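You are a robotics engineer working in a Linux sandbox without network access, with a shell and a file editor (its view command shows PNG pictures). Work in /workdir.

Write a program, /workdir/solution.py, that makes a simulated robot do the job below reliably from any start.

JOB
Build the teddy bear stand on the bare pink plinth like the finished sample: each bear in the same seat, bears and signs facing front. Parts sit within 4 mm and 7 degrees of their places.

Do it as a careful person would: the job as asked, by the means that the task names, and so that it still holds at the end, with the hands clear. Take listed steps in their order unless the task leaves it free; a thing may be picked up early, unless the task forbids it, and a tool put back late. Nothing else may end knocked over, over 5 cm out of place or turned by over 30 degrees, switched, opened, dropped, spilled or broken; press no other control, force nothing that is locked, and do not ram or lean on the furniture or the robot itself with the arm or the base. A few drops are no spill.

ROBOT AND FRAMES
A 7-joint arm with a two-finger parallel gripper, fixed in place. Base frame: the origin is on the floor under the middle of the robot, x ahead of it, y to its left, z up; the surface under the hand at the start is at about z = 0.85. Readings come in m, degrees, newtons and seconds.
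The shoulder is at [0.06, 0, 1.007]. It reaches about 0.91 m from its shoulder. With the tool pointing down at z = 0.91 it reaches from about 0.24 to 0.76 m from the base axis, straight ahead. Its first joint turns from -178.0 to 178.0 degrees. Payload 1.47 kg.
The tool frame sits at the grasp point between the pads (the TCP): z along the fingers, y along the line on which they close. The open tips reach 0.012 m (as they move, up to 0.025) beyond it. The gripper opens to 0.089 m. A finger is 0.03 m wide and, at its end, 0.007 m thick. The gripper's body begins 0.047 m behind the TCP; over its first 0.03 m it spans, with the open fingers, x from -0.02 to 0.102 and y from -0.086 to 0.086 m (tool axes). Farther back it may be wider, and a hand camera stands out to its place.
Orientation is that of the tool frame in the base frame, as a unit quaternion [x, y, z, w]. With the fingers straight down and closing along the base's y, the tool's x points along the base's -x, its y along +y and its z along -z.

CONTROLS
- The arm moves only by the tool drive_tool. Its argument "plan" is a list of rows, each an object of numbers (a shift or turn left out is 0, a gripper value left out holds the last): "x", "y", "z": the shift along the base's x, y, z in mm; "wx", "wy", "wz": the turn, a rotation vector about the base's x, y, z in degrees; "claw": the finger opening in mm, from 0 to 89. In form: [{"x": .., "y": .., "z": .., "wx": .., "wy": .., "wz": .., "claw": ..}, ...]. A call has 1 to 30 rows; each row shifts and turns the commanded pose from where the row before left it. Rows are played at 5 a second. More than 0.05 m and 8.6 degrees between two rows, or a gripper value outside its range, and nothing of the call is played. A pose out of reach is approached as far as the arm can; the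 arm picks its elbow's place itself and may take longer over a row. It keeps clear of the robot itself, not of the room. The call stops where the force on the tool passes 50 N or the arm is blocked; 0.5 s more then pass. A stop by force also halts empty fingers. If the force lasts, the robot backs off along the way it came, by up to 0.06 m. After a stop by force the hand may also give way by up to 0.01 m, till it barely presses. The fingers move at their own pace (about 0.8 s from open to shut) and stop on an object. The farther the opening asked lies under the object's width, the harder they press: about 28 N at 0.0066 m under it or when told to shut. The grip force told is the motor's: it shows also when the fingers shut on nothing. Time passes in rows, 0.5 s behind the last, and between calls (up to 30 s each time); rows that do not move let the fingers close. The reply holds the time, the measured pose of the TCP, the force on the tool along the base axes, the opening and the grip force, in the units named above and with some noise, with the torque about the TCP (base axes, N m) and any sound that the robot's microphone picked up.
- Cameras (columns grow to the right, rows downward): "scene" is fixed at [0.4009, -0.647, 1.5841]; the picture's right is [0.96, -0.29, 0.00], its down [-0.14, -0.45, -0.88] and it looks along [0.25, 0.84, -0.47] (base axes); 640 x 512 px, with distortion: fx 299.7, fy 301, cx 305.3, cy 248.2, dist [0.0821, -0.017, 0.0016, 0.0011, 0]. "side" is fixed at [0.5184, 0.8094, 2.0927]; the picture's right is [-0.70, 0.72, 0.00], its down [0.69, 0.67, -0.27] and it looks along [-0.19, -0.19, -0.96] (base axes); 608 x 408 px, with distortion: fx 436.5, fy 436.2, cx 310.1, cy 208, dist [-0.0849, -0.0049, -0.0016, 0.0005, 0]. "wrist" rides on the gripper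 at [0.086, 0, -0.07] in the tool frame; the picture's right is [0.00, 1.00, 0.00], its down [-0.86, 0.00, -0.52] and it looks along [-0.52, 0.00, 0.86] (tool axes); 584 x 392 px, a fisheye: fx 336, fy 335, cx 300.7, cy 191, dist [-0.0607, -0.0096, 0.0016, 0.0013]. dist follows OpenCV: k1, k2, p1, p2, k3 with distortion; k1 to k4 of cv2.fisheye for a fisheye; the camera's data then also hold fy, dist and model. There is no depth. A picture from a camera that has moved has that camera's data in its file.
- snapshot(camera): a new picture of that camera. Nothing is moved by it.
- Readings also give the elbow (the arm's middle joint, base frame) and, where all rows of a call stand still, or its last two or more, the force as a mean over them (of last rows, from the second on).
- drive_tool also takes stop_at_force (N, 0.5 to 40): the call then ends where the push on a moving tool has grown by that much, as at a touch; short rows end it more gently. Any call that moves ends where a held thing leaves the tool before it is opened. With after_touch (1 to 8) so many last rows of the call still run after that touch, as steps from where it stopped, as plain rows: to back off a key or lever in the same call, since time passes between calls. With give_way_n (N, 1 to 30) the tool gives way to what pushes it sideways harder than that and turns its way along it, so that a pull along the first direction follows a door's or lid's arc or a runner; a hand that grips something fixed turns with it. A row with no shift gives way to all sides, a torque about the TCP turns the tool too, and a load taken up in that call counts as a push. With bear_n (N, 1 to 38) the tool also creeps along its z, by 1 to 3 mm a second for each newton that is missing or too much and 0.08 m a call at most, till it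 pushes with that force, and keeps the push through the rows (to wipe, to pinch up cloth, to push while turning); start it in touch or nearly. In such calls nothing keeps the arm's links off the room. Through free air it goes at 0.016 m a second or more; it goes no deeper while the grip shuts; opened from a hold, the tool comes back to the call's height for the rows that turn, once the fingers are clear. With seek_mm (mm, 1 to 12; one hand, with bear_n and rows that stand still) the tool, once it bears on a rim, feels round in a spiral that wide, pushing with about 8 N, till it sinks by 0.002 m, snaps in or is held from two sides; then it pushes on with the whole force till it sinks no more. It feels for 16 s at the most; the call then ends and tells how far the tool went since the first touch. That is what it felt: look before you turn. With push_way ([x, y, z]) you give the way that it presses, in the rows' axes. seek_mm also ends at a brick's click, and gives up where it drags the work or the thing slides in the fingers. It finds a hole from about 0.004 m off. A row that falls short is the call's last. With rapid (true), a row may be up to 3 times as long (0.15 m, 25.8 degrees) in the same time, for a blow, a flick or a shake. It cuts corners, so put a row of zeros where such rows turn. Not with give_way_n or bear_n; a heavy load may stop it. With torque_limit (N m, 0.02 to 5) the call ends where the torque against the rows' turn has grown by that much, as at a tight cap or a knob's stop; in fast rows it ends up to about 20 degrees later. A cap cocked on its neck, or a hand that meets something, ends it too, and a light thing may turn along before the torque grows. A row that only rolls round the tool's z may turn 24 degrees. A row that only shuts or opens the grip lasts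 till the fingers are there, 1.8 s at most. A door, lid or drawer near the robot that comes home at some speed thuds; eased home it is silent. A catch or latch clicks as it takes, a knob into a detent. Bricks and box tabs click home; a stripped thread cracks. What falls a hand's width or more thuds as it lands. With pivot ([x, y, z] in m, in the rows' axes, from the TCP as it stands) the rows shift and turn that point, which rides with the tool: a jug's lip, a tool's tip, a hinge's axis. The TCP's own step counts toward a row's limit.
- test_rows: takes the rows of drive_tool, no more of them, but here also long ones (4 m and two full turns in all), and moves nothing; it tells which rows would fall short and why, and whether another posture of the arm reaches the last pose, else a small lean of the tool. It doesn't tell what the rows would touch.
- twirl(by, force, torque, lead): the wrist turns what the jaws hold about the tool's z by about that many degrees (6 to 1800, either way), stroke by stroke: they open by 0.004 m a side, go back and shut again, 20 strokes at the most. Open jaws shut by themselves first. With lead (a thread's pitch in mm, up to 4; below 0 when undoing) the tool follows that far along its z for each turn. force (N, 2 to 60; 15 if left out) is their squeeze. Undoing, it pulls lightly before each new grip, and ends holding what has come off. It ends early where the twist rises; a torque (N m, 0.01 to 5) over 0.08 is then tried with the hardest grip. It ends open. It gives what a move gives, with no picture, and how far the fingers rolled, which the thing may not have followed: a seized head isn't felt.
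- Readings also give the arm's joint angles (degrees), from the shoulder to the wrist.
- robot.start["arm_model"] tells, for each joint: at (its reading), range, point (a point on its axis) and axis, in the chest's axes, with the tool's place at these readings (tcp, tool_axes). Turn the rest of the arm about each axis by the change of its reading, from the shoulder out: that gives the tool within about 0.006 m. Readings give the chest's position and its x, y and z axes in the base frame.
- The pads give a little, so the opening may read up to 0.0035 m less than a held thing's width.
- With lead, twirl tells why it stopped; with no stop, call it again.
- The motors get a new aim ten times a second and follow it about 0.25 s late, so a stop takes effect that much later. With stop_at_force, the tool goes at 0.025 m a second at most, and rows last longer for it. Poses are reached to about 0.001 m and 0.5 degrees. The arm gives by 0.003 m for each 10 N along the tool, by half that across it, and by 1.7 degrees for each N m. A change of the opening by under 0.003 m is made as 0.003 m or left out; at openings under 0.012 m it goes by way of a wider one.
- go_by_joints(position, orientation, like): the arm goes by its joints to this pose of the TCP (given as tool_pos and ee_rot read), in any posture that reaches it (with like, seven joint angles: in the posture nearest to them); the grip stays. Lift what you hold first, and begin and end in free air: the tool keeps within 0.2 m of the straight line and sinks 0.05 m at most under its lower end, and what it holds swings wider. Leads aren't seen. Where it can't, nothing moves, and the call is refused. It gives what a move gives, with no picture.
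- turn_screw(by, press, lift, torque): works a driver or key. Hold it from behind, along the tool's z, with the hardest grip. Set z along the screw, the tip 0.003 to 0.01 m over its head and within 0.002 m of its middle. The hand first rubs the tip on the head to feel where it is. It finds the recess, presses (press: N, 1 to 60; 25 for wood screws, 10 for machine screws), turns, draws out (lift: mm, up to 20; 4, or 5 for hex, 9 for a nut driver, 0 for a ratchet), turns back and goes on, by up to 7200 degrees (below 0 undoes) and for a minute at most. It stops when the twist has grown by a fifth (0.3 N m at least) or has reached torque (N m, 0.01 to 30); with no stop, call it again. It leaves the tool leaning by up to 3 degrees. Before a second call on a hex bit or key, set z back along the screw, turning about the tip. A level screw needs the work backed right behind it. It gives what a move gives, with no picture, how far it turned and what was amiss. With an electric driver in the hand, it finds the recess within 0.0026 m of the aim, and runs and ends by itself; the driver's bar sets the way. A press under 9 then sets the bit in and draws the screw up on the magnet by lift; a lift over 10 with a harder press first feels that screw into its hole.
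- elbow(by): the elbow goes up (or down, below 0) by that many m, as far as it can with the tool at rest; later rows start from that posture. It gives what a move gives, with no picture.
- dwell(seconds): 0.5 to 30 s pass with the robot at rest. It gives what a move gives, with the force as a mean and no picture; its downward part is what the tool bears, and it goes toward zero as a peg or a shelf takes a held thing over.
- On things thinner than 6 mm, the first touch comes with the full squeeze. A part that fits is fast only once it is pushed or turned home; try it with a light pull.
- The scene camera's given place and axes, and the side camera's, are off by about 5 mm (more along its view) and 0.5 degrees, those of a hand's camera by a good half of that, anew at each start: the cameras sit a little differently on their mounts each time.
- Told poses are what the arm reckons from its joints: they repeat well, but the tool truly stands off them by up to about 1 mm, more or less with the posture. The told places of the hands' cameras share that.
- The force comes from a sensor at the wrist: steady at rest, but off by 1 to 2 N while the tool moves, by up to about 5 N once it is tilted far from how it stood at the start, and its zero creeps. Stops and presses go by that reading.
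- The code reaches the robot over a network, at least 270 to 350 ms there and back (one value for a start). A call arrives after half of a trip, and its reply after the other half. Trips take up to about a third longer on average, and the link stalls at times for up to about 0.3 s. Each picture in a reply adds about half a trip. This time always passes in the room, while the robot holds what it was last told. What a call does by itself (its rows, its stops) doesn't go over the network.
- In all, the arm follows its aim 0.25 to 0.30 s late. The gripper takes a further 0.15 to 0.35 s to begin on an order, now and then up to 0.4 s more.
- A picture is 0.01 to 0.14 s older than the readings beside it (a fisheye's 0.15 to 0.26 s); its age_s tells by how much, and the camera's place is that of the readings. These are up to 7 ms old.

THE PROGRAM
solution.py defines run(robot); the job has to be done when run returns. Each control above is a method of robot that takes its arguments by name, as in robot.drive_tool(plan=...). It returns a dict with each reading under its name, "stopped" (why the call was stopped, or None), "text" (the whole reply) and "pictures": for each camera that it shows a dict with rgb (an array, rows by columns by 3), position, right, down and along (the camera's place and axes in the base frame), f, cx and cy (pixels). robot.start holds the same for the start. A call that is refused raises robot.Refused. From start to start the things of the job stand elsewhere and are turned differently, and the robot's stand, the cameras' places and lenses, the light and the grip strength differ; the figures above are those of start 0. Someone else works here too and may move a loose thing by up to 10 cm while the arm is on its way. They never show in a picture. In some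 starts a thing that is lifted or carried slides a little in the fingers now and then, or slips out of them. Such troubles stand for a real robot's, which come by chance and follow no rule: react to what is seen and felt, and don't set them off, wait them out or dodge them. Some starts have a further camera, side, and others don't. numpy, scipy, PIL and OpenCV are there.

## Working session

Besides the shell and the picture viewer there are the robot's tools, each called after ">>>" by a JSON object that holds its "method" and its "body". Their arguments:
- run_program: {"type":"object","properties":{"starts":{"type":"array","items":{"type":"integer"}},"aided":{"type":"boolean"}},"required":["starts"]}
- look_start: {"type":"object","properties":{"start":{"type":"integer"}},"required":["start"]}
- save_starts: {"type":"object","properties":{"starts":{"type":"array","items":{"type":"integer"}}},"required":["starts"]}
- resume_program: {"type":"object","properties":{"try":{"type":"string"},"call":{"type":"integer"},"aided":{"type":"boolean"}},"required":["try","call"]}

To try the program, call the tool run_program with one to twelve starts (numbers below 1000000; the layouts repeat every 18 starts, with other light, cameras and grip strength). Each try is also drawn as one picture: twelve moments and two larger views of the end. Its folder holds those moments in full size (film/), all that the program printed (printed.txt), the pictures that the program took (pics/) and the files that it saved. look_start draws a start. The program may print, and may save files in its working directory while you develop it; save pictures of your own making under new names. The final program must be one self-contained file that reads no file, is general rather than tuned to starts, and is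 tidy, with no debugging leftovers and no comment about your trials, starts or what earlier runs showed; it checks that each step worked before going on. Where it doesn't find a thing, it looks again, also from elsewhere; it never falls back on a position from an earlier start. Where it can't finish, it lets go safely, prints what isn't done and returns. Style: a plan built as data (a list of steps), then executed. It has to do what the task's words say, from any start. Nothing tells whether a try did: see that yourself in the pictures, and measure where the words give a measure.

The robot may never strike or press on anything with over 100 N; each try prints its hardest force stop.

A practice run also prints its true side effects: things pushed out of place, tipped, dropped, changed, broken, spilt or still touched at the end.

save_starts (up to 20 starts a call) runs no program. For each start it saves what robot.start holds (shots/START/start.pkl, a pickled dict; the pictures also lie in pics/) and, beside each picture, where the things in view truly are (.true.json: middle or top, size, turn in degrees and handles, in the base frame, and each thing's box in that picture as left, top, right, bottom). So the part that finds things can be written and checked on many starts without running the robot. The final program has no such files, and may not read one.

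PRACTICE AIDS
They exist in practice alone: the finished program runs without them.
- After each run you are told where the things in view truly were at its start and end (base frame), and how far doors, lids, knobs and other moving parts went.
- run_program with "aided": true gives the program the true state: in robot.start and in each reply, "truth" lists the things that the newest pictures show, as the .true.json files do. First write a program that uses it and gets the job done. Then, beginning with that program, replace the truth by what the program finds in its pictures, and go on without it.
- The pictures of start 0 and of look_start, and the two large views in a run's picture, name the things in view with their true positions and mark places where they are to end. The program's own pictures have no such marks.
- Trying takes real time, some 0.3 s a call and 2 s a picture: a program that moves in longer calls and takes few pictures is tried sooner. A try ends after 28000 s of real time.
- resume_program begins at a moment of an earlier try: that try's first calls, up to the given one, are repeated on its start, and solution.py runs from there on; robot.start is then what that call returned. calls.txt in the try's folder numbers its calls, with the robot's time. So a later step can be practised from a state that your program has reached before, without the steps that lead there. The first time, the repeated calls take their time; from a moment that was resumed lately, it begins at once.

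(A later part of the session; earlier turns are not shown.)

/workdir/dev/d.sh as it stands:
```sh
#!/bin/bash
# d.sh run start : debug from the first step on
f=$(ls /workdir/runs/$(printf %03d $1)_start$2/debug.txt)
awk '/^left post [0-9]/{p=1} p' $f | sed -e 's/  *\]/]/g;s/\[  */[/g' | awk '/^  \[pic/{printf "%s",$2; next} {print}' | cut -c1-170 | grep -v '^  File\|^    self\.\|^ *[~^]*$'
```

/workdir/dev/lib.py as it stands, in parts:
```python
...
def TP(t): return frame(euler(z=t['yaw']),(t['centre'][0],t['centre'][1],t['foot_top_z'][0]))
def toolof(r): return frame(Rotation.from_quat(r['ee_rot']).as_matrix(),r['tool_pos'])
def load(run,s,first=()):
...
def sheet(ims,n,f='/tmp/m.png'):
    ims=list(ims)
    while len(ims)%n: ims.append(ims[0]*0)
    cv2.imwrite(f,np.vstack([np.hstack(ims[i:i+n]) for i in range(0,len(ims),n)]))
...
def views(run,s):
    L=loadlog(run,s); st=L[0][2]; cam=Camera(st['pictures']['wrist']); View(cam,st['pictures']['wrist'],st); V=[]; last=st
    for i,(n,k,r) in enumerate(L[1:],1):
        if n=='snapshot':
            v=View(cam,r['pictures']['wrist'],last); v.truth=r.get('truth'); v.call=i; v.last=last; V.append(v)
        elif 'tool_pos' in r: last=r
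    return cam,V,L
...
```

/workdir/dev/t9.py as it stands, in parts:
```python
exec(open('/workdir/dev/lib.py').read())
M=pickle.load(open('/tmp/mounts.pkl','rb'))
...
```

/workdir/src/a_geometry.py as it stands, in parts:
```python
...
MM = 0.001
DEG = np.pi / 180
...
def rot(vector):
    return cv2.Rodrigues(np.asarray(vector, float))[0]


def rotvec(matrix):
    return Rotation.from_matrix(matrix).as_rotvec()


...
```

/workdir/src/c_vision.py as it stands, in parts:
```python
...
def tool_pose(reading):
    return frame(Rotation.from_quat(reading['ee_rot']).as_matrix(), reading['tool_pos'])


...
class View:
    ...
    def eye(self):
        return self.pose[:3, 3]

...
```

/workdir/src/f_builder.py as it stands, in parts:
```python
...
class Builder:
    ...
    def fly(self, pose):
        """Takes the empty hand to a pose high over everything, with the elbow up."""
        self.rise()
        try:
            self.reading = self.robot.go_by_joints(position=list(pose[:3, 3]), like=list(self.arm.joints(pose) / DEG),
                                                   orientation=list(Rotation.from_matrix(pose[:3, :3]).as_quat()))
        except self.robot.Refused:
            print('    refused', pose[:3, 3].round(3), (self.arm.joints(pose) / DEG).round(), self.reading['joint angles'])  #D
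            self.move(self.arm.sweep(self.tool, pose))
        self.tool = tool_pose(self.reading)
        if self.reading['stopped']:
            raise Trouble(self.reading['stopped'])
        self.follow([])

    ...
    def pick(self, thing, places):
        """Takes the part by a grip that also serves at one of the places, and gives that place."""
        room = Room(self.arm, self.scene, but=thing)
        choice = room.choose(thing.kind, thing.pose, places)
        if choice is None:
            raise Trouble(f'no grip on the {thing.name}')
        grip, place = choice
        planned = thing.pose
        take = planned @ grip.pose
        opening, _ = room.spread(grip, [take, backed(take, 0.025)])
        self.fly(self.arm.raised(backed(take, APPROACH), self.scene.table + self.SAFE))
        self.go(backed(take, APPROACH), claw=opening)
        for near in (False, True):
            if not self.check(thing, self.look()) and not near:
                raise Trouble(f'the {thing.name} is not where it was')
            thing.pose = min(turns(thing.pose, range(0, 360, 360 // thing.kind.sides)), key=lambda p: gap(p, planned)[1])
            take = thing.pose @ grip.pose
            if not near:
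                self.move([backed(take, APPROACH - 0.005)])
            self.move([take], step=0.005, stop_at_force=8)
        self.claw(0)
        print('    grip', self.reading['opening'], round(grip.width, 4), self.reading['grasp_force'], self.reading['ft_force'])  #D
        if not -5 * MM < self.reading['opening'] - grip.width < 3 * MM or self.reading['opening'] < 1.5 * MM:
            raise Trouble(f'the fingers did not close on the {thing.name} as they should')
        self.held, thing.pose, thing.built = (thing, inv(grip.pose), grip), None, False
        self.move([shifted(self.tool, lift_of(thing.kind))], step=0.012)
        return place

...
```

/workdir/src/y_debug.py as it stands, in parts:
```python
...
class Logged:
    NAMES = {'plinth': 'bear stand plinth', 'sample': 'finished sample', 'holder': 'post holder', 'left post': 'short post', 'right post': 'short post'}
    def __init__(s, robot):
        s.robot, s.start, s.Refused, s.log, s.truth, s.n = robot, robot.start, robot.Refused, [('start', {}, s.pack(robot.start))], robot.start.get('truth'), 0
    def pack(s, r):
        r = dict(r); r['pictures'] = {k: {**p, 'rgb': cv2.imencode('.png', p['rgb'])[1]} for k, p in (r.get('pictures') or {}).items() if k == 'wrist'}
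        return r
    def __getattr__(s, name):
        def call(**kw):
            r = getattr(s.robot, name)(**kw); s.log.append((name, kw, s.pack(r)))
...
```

```bash
cd /workdir && python - <<'EOF'
exec(open('/workdir/dev/lib.py').read())
cam,V,L=views(22,3)
for i,(n,k,r) in enumerate(L):
    t=r.get('text','')
    if 'out of reach' in t or 'short' in t.replace('short post','') or i==71:
        print(i,n,r['tool_pos'],r['joint angles'],r['ft_force'],[l[:200] for l in t.split('\n') if 'reach' in l],len(k.get('plan',[])))
ims=[V[i].rgb[:,:,::-1] for i in (20,57,111,169)]
for i,v in enumerate(V):
    for t in v.truth or []:
        if 'plinth' in t['name'] and i%12==0: print(i,t['centre'],t['yaw'])
cam,V,L=views(22,2)
for i,v in enumerate(V[:30]):
    for t in v.truth or []:
        if 'plinth' in t['name'] and i>15: print(i,t['centre'],t['yaw'])
ims+=[V[i].rgb[:,:,::-1] for i in (19,20,21,22,49)]
sheet(ims,3)
EOF
```

```text
71 drive_tool [0.3404, 0.6652, 0.9607] [63.3, 34.7, 3.3, 77.9, 5.5, 44.6, -18.4] [0.1, 0.5, -0.1] [] 13
0 [0.385, 0.401, 0.863] -45.0
12 [0.385, 0.401, 0.863] -45.0
24 [0.385, 0.401, 0.863] -45.0
36 [0.385, 0.401, 0.863] -45.0
48 [0.385, 0.401, 0.863] -45.0
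60 [0.385, 0.401, 0.863] -45.0
72 [0.385, 0.401, 0.863] -45.0
84 [0.385, 0.401, 0.863] -45.0
96 [0.385, 0.401, 0.863] -45.0
108 [0.385, 0.401, 0.863] -45.0
120 [0.385, 0.401, 0.863] -45.0
132 [0.385, 0.401, 0.863] -45.0
144 [0.385, 0.401, 0.863] -45.0
156 [0.385, 0.401, 0.863] -45.0
168 [0.385, 0.401, 0.863] -45.0
180 [0.385, 0.401, 0.863] -45.0
16 [0.482, 0.166, 0.863] -92.0
17 [0.482, 0.166, 0.863] -92.0
18 [0.482, 0.166, 0.863] -92.0
19 [0.482, 0.166, 0.863] -92.0
20 [0.482, 0.166, 0.863] -92.0
21 [0.476, 0.122, 0.863] -100.0
22 [0.476, 0.122, 0.863] -100.0
23 [0.476, 0.122, 0.863] -100.0
24 [0.476, 0.122, 0.863] -100.0
25 [0.476, 0.122, 0.863] -100.0
26 [0.476, 0.122, 0.863] -100.0
27 [0.476, 0.122, 0.863] -100.0
28 [0.476, 0.122, 0.863] -100.0
29 [0.476, 0.122, 0.863] -100.0
```

View /tmp/m.png

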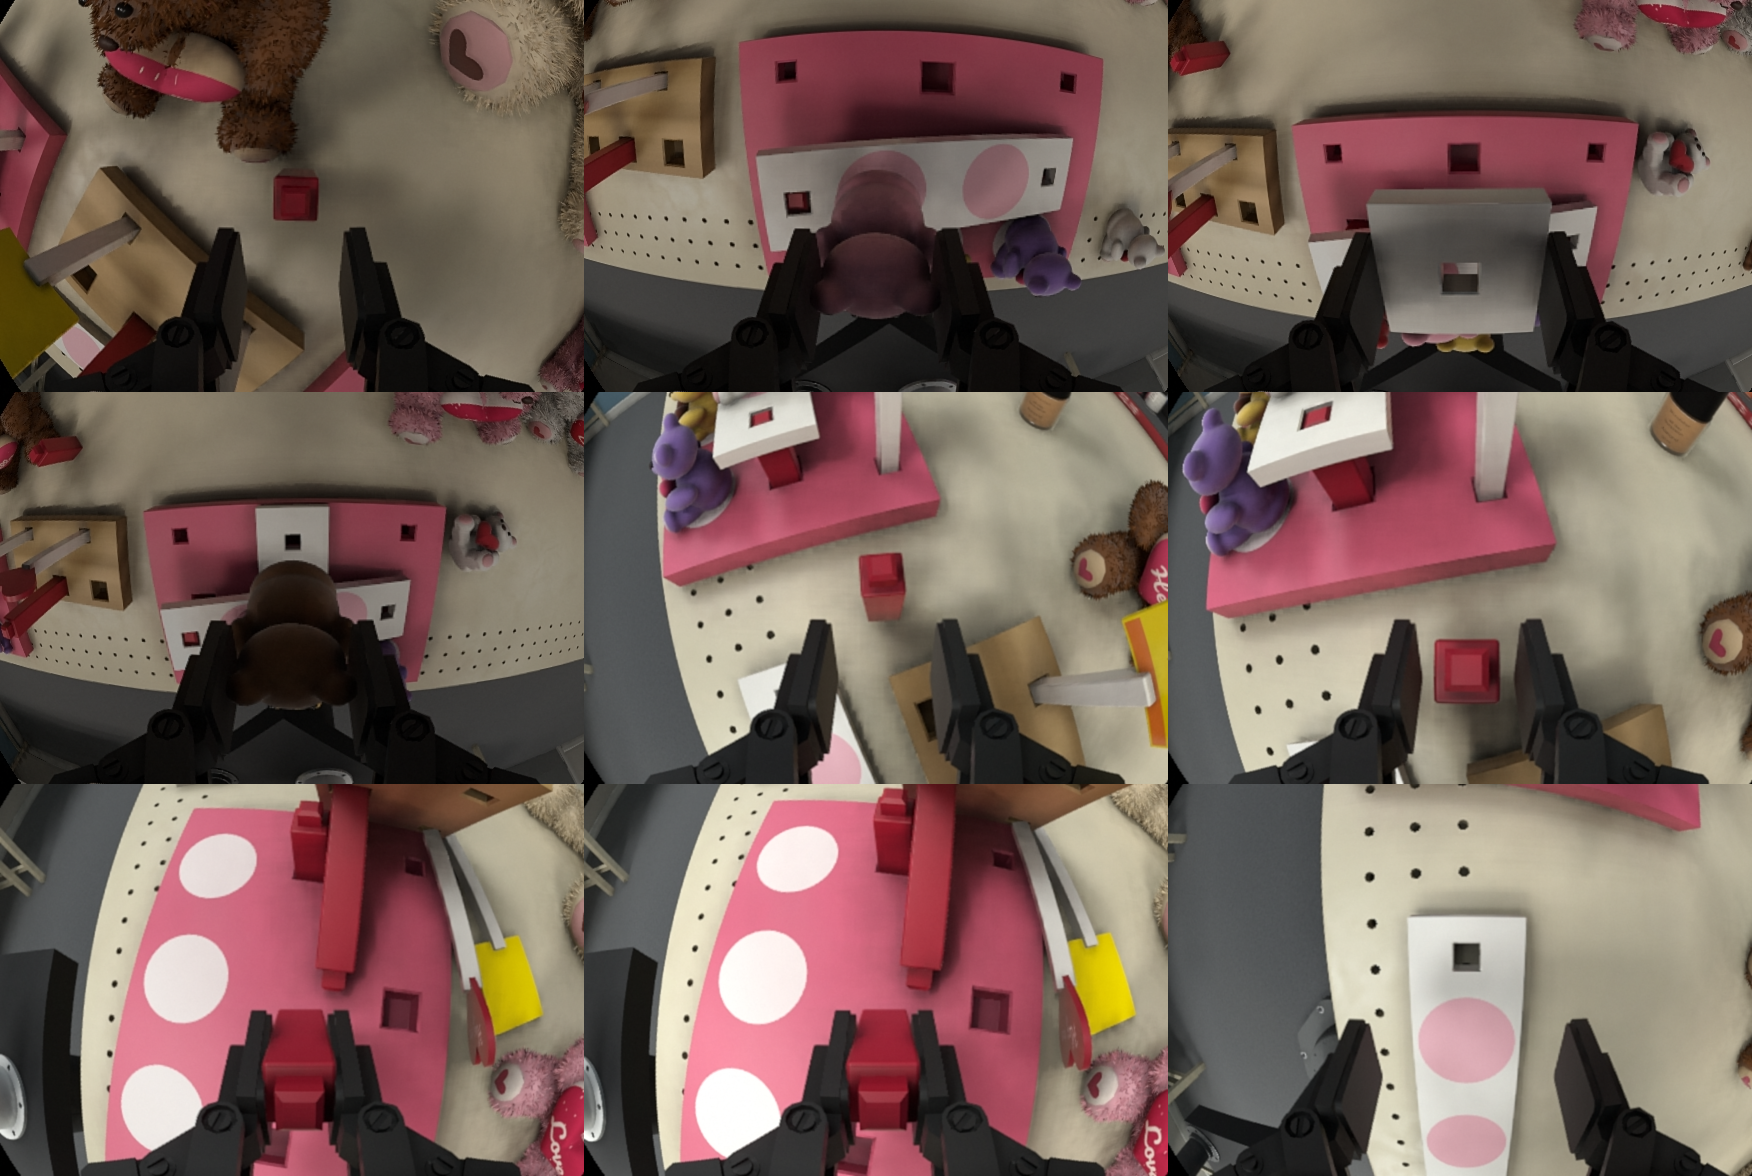

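```bash
cd /workdir && python - <<'EOF'
exec(open('/workdir/dev/lib.py').read())
for s in (3,1):
  cam,V,L=views(22,s)
  last=L[0][2]
  for i,(n,k,r) in enumerate(L[1:],1):
    if n=='drive_tool' and not r['stopped']:
        sh=np.zeros(3); R=np.eye(3)
        for row in k['plan']:
            sh+=[row.get(c,0) for c in 'xyz']; R=rot(np.array([row.get(c,0) for c in ('wx','wy','wz')])*DEG)@R
        a,b=tool_pose(last),tool_pose(r); e=(b-a)[:3,3]/MM-sh; er=rotvec(b[:3,:3]@a[:3,:3].T@R.T)/DEG
        if np.linalg.norm(e)>3 or np.linalg.norm(er)>1.5: print(s,i,len(k['plan']),sh.round(0),e.round(1),er.round(1),r['joint angles'],[l[:150] for l in r['text'].split('\n')[8:] if not l.startswith(('chest','elbow','joint'))])
    if 'tool_pos' in r: last=r
EOF
dev/d.sh 22 3 | grep -A16 '^pink bear' | cut -c1-150; dev/d.sh 22 3 | grep -B3 'fell short' | cut -c1-150
```

```text
3 110 8 [  -1.    0. -171.] [-0.4  2.3 21. ] [ 0.2  0.6 -0.2] [63.9, 27.6, 2.1, 90.0, 15.3, 32.4, -26.9] []
3 112 3 [ 0.  0. 80.] [  0.5  -2.2 -20.6] [ 0.1 -1.2  0.1] [64.2, 24.6, 1.3, 84.7, 12.3, 40.2, -23.8] []
1 230 11 [-200.  137.   -5.] [ 31.2 -13.5   0.6] [ 2.1  1.3 -1.8] [166.1, -3.0, -47.1, 99.3, -3.0, 50.3, 1.7] ["out of reach, approached as far as the arm can: row 9 (row 9: the arm would meet the robot's body; short by 0.008 m and 1.0 degrees)"]
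1 232 3 [ 0.  0. 80.] [  0.3  -0.2 -69.7] [0. 0. 0.] [165.7, -2.9, -46.8, 97.6, -2.8, 51.8, 1.6] ["out of reach, approached as far as the arm can: row 1 (row 1: the arm would meet the robot's body; short by 0.03 m and 0.0 degrees)"]
1 260 11 [-200.  136.   -5.] [ 31.4 -14.    0.7] [ 2.2  0.8 -2.1] [168.8, -3.2, -49.5, 99.2, -4.2, 50.5, 2.6] ["out of reach, approached as far as the arm can: row 9 (row 9: the arm would meet the robot's body; short by 0.009 m and 1.0 degrees)"]
1 262 3 [ 0.  0. 80.] [  0.2  -0.2 -70.2] [0. 0. 0.] [168.4, -3.1, -49.1, 97.6, -4.0, 51.9, 2.5] ["out of reach, approached as far as the arm can: row 1 (row 1: the arm would meet the robot's body; short by 0.03 m and 0.0 degrees)"]
1 309 11 [-201.  136.   -4.] [ 31.1 -13.6   1.1] [ 2.6  0.9 -2.3] [175.4, -3.8, -55.3, 99.3, -5.4, 50.3, 3.6] ["out of reach, approached as far as the arm can: row 9 (row 9: the arm would meet the robot's body; short by 0.008 m and 1.0 degrees)"]
1 311 3 [ 0.  0. 80.] [  0.   -0.3 -74.8] [0. 0. 0.] [175.1, -3.5, -55.4, 98.2, -4.4, 51.4, 3.0] ["out of reach, approached as far as the arm can: row 1 (row 1: the arm would meet the robot's body; short by 0.035 m and 0.0 degrees)"]
1 339 11 [-201.  136.   -5.] [ 31.2 -13.6   0.5] [ 2.4  0.9 -2.1] [175.9, -3.9, -55.8, 99.5, -5.4, 50.2, 3.5] ["out of reach, approached as far as the arm can: row 9 (row 9: the arm would meet the robot's body; short by 0.009 m and 1.0 degrees)"]
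1 341 3 [ 0.  0. 80.] [ -0.1   0.1 -78. ] [0. 0. 0.] [175.8, -3.9, -55.7, 99.1, -5.3, 50.5, 3.5] ["out of reach, approached as far as the arm can: row 1 (row 1: the arm would meet the robot's body; short by 0.038 m and 0.0 degrees)"]
1 369 11 [-201.  136.   -4.] [ 32.  -13.5   1.1] [ 2.1  1.  -2.3] [176.5, -3.7, -56.6, 99.0, -5.0, 50.8, 3.3] ["out of reach, approached as far as the arm can: row 9 (row 9: the arm would meet the robot's body; short by 0.008 m and 1.0 degrees)"]
1 371 3 [ 0.  0. 80.] [ -0.3   0.2 -70.5] [-0.   0.1  0.1] [176.1, -3.2, -56.3, 97.2, -4.4, 52.4, 2.9] ["out of reach, approached as far as the arm can: row 1 (row 1: the arm would meet the robot's body; short by 0.03 m and 0.0 degrees)"]
1 399 11 [-201.  135.   -5.] [ 32.  -14.1   0.1] [ 1.9  0.9 -1.9] [175.9, -3.7, -56.0, 99.1, -4.9, 50.9, 3.1] ["out of reach, approached as far as the arm can: row 9 (row 9: the arm would meet the robot's body; short by 0.008 m and 1.0 degrees)"]
1 401 3 [ 0.  0. 80.] [  0.3   0.  -70.2] [0. 0. 0.] [175.6, -3.5, -55.7, 97.5, -4.5, 52.3, 2.8] ["out of reach, approached as far as the arm can: row 1 (row 1: the arm would meet the robot's body; short by 0.03 m and 0.0 degrees)"]
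pink bear 323.5
    grip 0.08 [0.012 0.012] lean 8 w 0.0423 roll [30, -10]
    route 0.0 1.13 0.01
    route 0.0 1.13 0.01
55    check pink bear 0.64 0.94 moved 1.4 mm 1.4 deg TRUE off [-0.3  0.2 -0.4] yaw 0.3 tilt 0
56    check pink bear 0.53 0.9 moved 0.3 mm 0.0 deg TRUE off [-0.2  0.1 -0.1] yaw 0.3 tilt 0
    grip 0.0432 0.0423 27.8 [-0.3, 0.4, -0.1]
    route 0.1 1.039 0.01
57    held 0.88 [1.1 0.1 0.1] [0.2  0.8 -0.1] TRUE off [0.1 -0.4 -0.6] yaw 0.5 tilt 0
    plinth 0.92 [1.  0.3 0.1] 0.27
58    held 0.77 [1.2 0.2 0.1] [-0.3  1.1 -0.1] TRUE off [-0.8 -0.3  0.] yaw 0.5 tilt 0
    plinth 0.89 [-0.4  0.1 -0.1] 0.58
59    held 0.72 [1.3 0.2 0.1] [-0.5  1.3 -0.1] TRUE off [-0.5  0.3  0.1] yaw 0.6 tilt 1
    plinth 0.9 [-0.  -0.1  0.1] 1.3
60    held 0.62 [1.3 0.1 0.1] [-0.6  2.3 -0.3] TRUE off [-0.2  0.6  0.1] yaw 0.4 tilt 2
    plinth 0.92 [0.1 0.1 0.2] 2.91
TROUBLE the arm fell short
    right post [0.382 0.93  0.887] -0.08 0
    grip 0.35 [0.012  0.0107] lean 32 w 0.02 roll [14, 4]
    route 0.0 1.13 0.01
TROUBLE the arm fell short
--
    plinth 0.9 [-0.  -0.1  0.1] 1.3
60    held 0.62 [1.3 0.1 0.1] [-0.6  2.3 -0.3] TRUE off [-0.2  0.6  0.1] yaw 0.4 tilt 2
    plinth 0.92 [0.1 0.1 0.2] 2.91
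TROUBLE the arm fell short
--
73    check white bear 0.31 0.81 moved 0.6 mm 0.0 deg TRUE off [-0.   0.3 -0.3] yaw 0.0 tilt 0
    grip 0.0432 0.0423 27.1 [-0.1, 0.8, -0.3]
    route 0.1 1.039 0.01
TROUBLE the arm fell short
--
86    check white bear 0.72 0.77 moved 0.4 mm 0.5 deg TRUE off [-1.   1.3 -0.3] yaw -0.9 tilt 0
    grip 0.036 0.0372 28.3 [-0.4, 0.2, -0.1]
    route 0.125 1.064 -0.0009
TROUBLE the arm fell short
--
    route 0.1 1.028 0.01
111    held 0.84 [0.1 0.1 0.1] [-0.2 -0.5  0.2] TRUE off [-1.3 -0.6 -0.7] yaw 0.6 tilt 0
    plinth 1.0 [-0.2 -0.2  0.] 6.48
TROUBLE the arm fell short
--
    route 0.0 1.071 0.01
169    held 0.77 [0.1 0.3 0.] [-0.2  0.6  0.2] TRUE off [0.1  0.  -0.5] yaw 0.2 tilt 0
    plinth 0.95 [-2.7 -2.8  0.1] 14.25
TROUBLE the arm fell short
```

```bash
cd /workdir && wc -l src/* && cat src/a_geometry.py src/b_models.py
```

```text
  187 src/a_geometry.py
  149 src/b_models.py
  263 src/c_vision.py
  174 src/d_scene.py
  174 src/e_motion.py
  341 src/f_builder.py
   34 src/y_debug.py
 1322 total
"""Builds the teddy bear stand on the bare plinth, after the finished sample.

Things are found in the wrist camera's pictures by fitting their shapes. The job is a list of
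steps, each a part and its place on the plinth; every step is looked at before the next begins.
"""
import functools
import itertools
from dataclasses import dataclass, field

import cv2
import numpy as np
from scipy import ndimage
from scipy.optimize import linear_sum_assignment
from scipy.spatial.transform import Rotation

MM = 0.001
DEG = np.pi / 180
UP = np.array([0.0, 0.0, 1.0])
TABLE = 0.85


# ---------------------------------------------------------------- poses

def rot(vector):
    return cv2.Rodrigues(np.asarray(vector, float))[0]


def rotvec(matrix):
    return Rotation.from_matrix(matrix).as_rotvec()


def euler(x=0, y=0, z=0):
    """Turns about the fixed x, y and z axes, in that order, in degrees."""
    return rot([0, 0, z * DEG]) @ rot([0, y * DEG, 0]) @ rot([x * DEG, 0, 0])


def frame(axes=np.eye(3), origin=(0, 0, 0)):
    pose = np.eye(4)
    pose[:3, :3], pose[:3, 3] = axes, origin
    return pose


def spot(x=0, y=0, z=0, yaw=0):
    """An upright pose from millimetres and degrees."""
    return frame(euler(z=yaw), np.array([x, y, z]) * MM)


def inv(pose):
    return frame(pose[:3, :3].T, -pose[:3, :3].T @ pose[:3, 3])


def twist(six):
    return frame(rot(six[3:]), six[:3])


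def shifted(pose, by):
    return frame(pose[:3, :3], pose[:3, 3] + by)


def apply(pose, points):
    return points @ pose[:3, :3].T + pose[:3, 3]


def gap(a, b):
    """Distance (m) and angle (degrees) between two poses."""
    cosine = (np.trace(a[:3, :3].T @ b[:3, :3]) - 1) / 2
    return np.linalg.norm(a[:3, 3] - b[:3, 3]), np.arccos(np.clip(cosine, -1, 1)) / DEG


def unit(vectors):
    return vectors / (np.linalg.norm(vectors, axis=-1, keepdims=True) + 1e-12)


def lattice(*axes):
    return np.stack(np.meshgrid(*axes, indexing='ij'), -1).reshape(-1, len(axes))


# ---------------------------------------------------------------- shapes

class Shape:
    """A union of painted boxes and ellipsoids. Pieces without paint only hide others."""

    def __init__(self, oval, paint, centre, half, axes):
        self.oval, self.paint, self.centre, self.half, self.axes = oval, paint, centre, half, axes

    def __add__(self, other):
        return Shape(*(np.concatenate(pair) for pair in zip(vars(self).values(), vars(other).values())))

    def at(self, pose):
        return Shape(self.oval, self.paint, apply(pose, self.centre), self.half, pose[:3, :3] @ self.axes)

    def part(self, index):
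        return Shape(*(values[[index]] for values in vars(self).values()))

    def blank(self):
        return Shape(self.oval, np.full(len(self.oval), ''), self.centre, self.half, self.axes)

    def paired(self):
        """This shape and its mirror image in x."""
        flip = np.diag([-1.0, 1, 1])
        return self + Shape(self.oval, self.paint, self.centre @ flip, self.half, flip @ self.axes @ flip)

    def corners(self):
        """The eight corners of the box round each piece."""
        signs = lattice([-1, 1], [-1, 1], [-1, 1])
        return self.centre[:, None] + (signs * self.half[:, None]) @ self.axes.transpose(0, 2, 1)

    def cast(self, eye, rays):
        """For each ray, the piece that it meets first (-1: none) and after how many of its lengths."""
        first, depth = np.full(len(rays), -1), np.full(len(rays), np.inf)
        ways, offsets = unit(rays), self.centre - eye
        aside = (offsets ** 2).sum(1)[:, None] - (offsets @ ways.T) ** 2
        near = aside < (self.half ** 2).sum(1)[:, None]
        for i in np.flatnonzero(near.any(1)):
            scale, k = self.axes[i] / self.half[i], np.flatnonzero(near[i])
            o, d = -offsets[i] @ scale, rays[k] @ scale + 1e-12
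            if self.oval[i]:
                a, b = (d * d).sum(1), d @ o
                root = b * b - a * (o @ o - 1)
                t, hit = (-b - np.sqrt(np.abs(root))) / a, root > 0
            else:
                t = ((-np.sign(d) - o) / d).max(1)
                hit = t < ((np.sign(d) - o) / d).min(1)
            hit &= (t > 0) & (t < depth[k])
            first[k[hit]], depth[k[hit]] = i, t[hit]
        return first, depth

    def outline(self, eye, step):
        """Points on each painted piece's outline as seen from the eye, their tangents and pieces."""
        points, tangents, pieces = [], [], []
        for i in np.flatnonzero(self.paint != ''):
            span = self.axes[i] * self.half[i]
            o = (eye - self.centre[i]) @ self.axes[i] / self.half[i]
            if self.oval[i]:
                count = max(8, int(2 * np.pi * np.sort(self.half[i])[1:].mean() / step))
                angle = np.arange(count)[:, None] * 2 * np.pi / count
                a, b = np.linalg.svd(o[None])[2][1:]
                ring = np.sqrt(max(0, 1 - 1 / (o @ o))) * (np.cos(angle) * a + np.sin(angle) * b)
                lines = [(o / (o @ o) + ring, np.cos(angle) * b - np.sin(angle) * a)]
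            else:
                lines = []
                for k, a, b in itertools.product(range(3), (-1, 1), (-1, 1)):
                    count = int(2 * self.half[i, k] / step)
                    if count > 1 and (o[k - 1] * a > 1) != (o[k - 2] * b > 1):
                        line = np.zeros((count, 3))
                        line[:, k] = np.linspace(-1, 1, count + 2)[1:-1]
                        line[:, k - 1], line[:, k - 2] = a, b
                        lines.append((line, np.tile(np.eye(3)[k], (count, 1))))
            for line, along in lines:
                points.append(self.centre[i] + line @ span.T)
                tangents.append(along @ span.T)
                pieces.append(np.full(len(line), i))
        return np.vstack(points), np.vstack(tangents), np.concatenate(pieces)

    def skin(self, step=4 * MM):
        """Points spread over the surface."""
        points = []
        for oval, centre, half, axes in zip(self.oval, self.centre, self.half, self.axes):
            cube = lattice(*(np.linspace(-1, 1, int(2 * h / step) + 2) for h in half))
            cube = cube[np.abs(cube).max(1) == 1]
            points.append(centre + ((unit(cube) if oval else cube) * half) @ axes.T)
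        points = np.vstack(points)
        return points[np.unique(np.round(points / step * 1.5), axis=0, return_index=True)[1]]

    def distance(self, points):
        """How far each point is from the boxes round the pieces; below zero inside."""
        out = np.abs((points - self.centre[:, None]) @ self.axes) - self.half[:, None]
        return (np.linalg.norm(np.maximum(out, 0), axis=2) + np.minimum(out.max(2), 0)).min(0)


def joined(shapes):
    return functools.reduce(Shape.__add__, shapes)


def piece(oval, paint, centre, half, angles):
    return Shape(np.array([oval]), np.array([paint]), np.array([centre]) * MM, np.array([half]) * MM,
                 euler(*angles)[None])


def box(paint, centre, half, angles=()):
    return piece(False, paint, centre, half, angles)


def ball(paint, centre, half, angles=()):
    return piece(True, paint, centre, half, angles)


# ---------------------------------------------------------------- the hand, in the tool frame

PALM = (box('', (4, 0, -62), (25, 51, 15)) + box('', (-5, 0, -114), (47, 50, 37)) + box('', (0, 0, -220), (44, 44, 70))
        + box('', (93, 0, -82), (21, 16, 20)) + box('', (60, 0, -110), (30, 6, 24)))
PAD = 15 * MM  # from a pad's middle to its sides and to its tip


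def fingertip(opening):
    """How far the finger tips reach beyond the TCP."""
    return np.sqrt(0.055 ** 2 - (opening / 2 - 0.009) ** 2) - 0.0299


def fingers(opening):
    inner, tip = opening / 2 / MM, fingertip(opening) / MM
    return joined(box('', (0, side * (inner + thick / 2), tip - (a + b) / 2), (wide / 2, thick / 2, (b - a) / 2))
                  for a, b, wide, thick in ((0, 20, 31, 8), (20, 44, 33, 15), (44, 58, 34, 28), (58, 100, 18, 43))
                  for side in (-1, 1))


def hand_axes(side, lean):
    """The hand pointing down, its camera towards that heading and its fingers leaning that way."""
    return euler(180, -lean, side)


# ---------------------------------------------------------------- the kit
# Millimetres, from the middle of each thing's foot; its front is towards -y.

@dataclass(eq=False)
class Grip:
    pose: np.ndarray  # of the TCP, in the part's frame
    width: float
    cost: float


@dataclass(eq=False)
class Kind:
    shape: Shape  # its first piece has its main paint
    bulk: Shape  # the boxes that others keep clear of
    sides: int  # how many turns about z leave it the same
    patch: tuple  # height and size of the patch of main paint that gives it away
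    foot: float = 0  # its height over the table as it is laid out
    sunk: float = 0  # how far it goes into or over what bears it
    grips: list = field(default_factory=list)
    lettered: bool = False


def grips(shape, ways):
    """Grips from (pads' middle, camera's side, lean, cost), each centred on what lies between the pads."""
    skin, found = shape.skin(2 * MM), []
    for middle, side, lean, cost in ways:
        pose = frame(hand_axes(side, lean), np.array(middle) * MM)
        x, y, z = apply(inv(pose), skin).T
        between = y[(np.abs(x) < PAD) & (z < PAD) & (z > -2 * PAD)]
        width = np.ptp(between)
        pose = pose @ frame(origin=(0, (between.min() + between.max()) / 2, PAD - fingertip(width)))
        found.append(Grip(pose, width, cost + ((lean - 8) / 45) ** 2))
    return found


QUARTERS, LEANS = (0, 90, 180, 270), range(-48, 57, 8)


def hole(paint, x, y, z, width):
    return box(paint, (x, y, z), (width / 2, width / 2, 0.03))


def dot(paint, x, y, z, radius):
    return ball(paint, (x, y, z + 0.02), (radius, radius, 0.1))


def rod(paint, bottom, top, width):
    return box(paint, (0, 0, (bottom + top) / 2), (width / 2, width / 2, (top - bottom) / 2))


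def post(height, foot):
    shape = (rod('red', 2.3, height - 11, 20) + rod('red', 0, 8, 15.4)
             + rod('red', height - 12, height - 2.2, 12) + rod('red', height - 8, height, 7.6))
    ways = [((0, 0, height - 25), side, lean, 0) for side in QUARTERS for lean in LEANS]
    return Kind(shape, shape, 4, (height / 2 * MM, 8 * MM), foot * MM, 18 * MM, grips(shape, ways))


def step(length, marks, sides, offsets):
    slab = box('white', (0, 0, 6), (length / 2, 29, 6))
    ways = [((x, 0, 2 + 15 * np.cos(lean * DEG) + 15.5 * abs(np.sin(lean * DEG))), side, lean, abs(x) / 40)
            for x in offsets for side in range(0, 360, 360 // sides) for lean in LEANS]
    return Kind(slab + marks, slab, sides, (12 * MM, (12 + length / 9) * MM), 0, 11 * MM, grips(slab, ways))


def sign(plate, width, top):
    stick = rod('stick', 2.2, 116, 12) + rod('stick', 0, 8, 7.6)
    bulk = stick + box('', (0, 0, (top + 108) / 2), (width / 2, 2, (top - 108) / 2))
    ways = [((0, 0, top - 21), side, lean, max(lean, 0) / 30) for side in (0, 180) for lean in LEANS]
    return Kind(plate + stick, bulk, 1, (140 * MM, 10 * MM), 6 * MM, 18 * MM, grips(bulk, ways), lettered=True)


def bear(fur, heart):
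    shape = (ball(fur, (0, 3.3, 51.8), (19.4, 15.7, 16.2), (-6,)) + ball(fur, (0, -10.6, 49), (7.1, 8, 4), (-21,))
             + ball(fur, (0, 6.8, 19.5), (20.3, 17, 19.5)) + ball(fur, (0, 9.5, 6.3), (20.1, 17.3, 4))
             + (ball(fur, (14.2, 4.8, 65.3), (7.1, 4.9, 7.7))
                + ball(fur, (19.7, -2.7, 29.1), (7, 14.2, 7.6), (15, 9, -6))
                + ball(fur, (14.6, -10.2, 6.3), (9, 16.1, 6.8), (0, 0, 19))
                + ball(fur, (19.2, -21.5, 9.3), (8.5, 6.6, 10), (-14, 0, 18))
                + ball(heart, (3.1, -14.4, 27.5), (8.3, 6.1, 13.6), (0, 50))
                + ball('dark', (7.3, -11, 57.4), (1.9, 1.7, 1.9))).paired())
    bulk = box('', (0, 0, 19), (27, 27, 19)) + box('', (0, 1, 55), (21, 18, 18))
    ways = [((0, 4, 60), side, lean, 0 if side % 180 == 90 else 0.8) for side in range(0, 360, 45) for lean in LEANS]
    return Kind(shape, bulk, 1, (40 * MM, 14 * MM), grips=grips(shape, ways))


def base(shape):
    return Kind(shape, shape.part(0), 1, (2 * shape.half[0, 2], 0.4 * shape.half[0, 0]))


PLINTH = base(box('plinth', (0, 0, 13), (135, 97, 13)) + hole('socket', 0, 65.5, 26, 22) + dot('white', 0, -60, 26, 27)
              + (hole('socket', 85, 3.5, 26, 22) + hole('socket', 100, 71.5, 26, 14)
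                 + dot('white', 80, -60, 26, 27)).paired())
HOLDER = base(box('wood', (0, 0, 12), (90, 48, 12)) + hole('dark', 60, -28.6, 24, 22).paired())
SHORT_POST = post(74, 0)
FRAME = {
    'left post': (SHORT_POST, spot(-85, 3.5, 8)),
    'right post': (SHORT_POST, spot(85, 3.5, 8)),
    'long step': (step(210, (hole('hole', 85, 0, 12, 14) + dot('rose', 38, 0, 12, 25.8)).paired(), 2, (0, -25, 25)),
                  spot(0, 3.5, 71)),
    'tall post': (post(129, 6), spot(0, 65.5, 8)),
    'square step': (step(58, hole('hole', 0, 0, 12, 14), 4, (0,)), spot(0, 65.5, 126)),
}
SIGNS = {
    'sale sign': sign(box('lemon', (0, 0, 141), (27, 2, 33.5)), 54, 174),
    'heart sign': sign(ball('red', (0, 0, 133), (14, 1.5, 20))
                       + (ball('red', (18.1, 0, 143.7), (16.8, 1.5, 19.8), (0, 18.6))
                          + ball('red', (12.1, 0, 128.1), (11.3, 1.5, 27.6), (0, 47.5))).paired(), 70, 161),
}
BEARS = {f'{fur} bear': bear(fur, heart) for fur, heart in (
    ('red', 'white'), ('yellow', 'brown'), ('purple', 'berry'), ('pink', 'berry'), ('white', 'red'), ('brown', 'berry'))}
SEATS = [spot(0, -60, 26), spot(-80, -60, 26), spot(80, -60, 26), spot(-38, 3.5, 83), spot(38, 3.5, 83), spot(0, 65.5, 138)]
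SIGN_SOCKETS = [spot(100, 71.5, 8), spot(-100, 71.5, 8)]


def sample():
    """The finished stand, with bears of no colour and without its signs."""
    seated = BEARS['red bear'].shape.blank()
    shape = joined([PLINTH.shape] + [kind.shape.at(place) for kind, place in FRAME.values()] + [seated.at(s) for s in SEATS])
    bulk = box('', (0, 0, 50), (135, 97, 50)) + box('', (0, 35, 128), (135, 62, 28)) + box('', (0, 66, 184), (135, 30, 28))
    return Kind(shape, bulk, 1, PLINTH.patch)


SAMPLE = sample()
```

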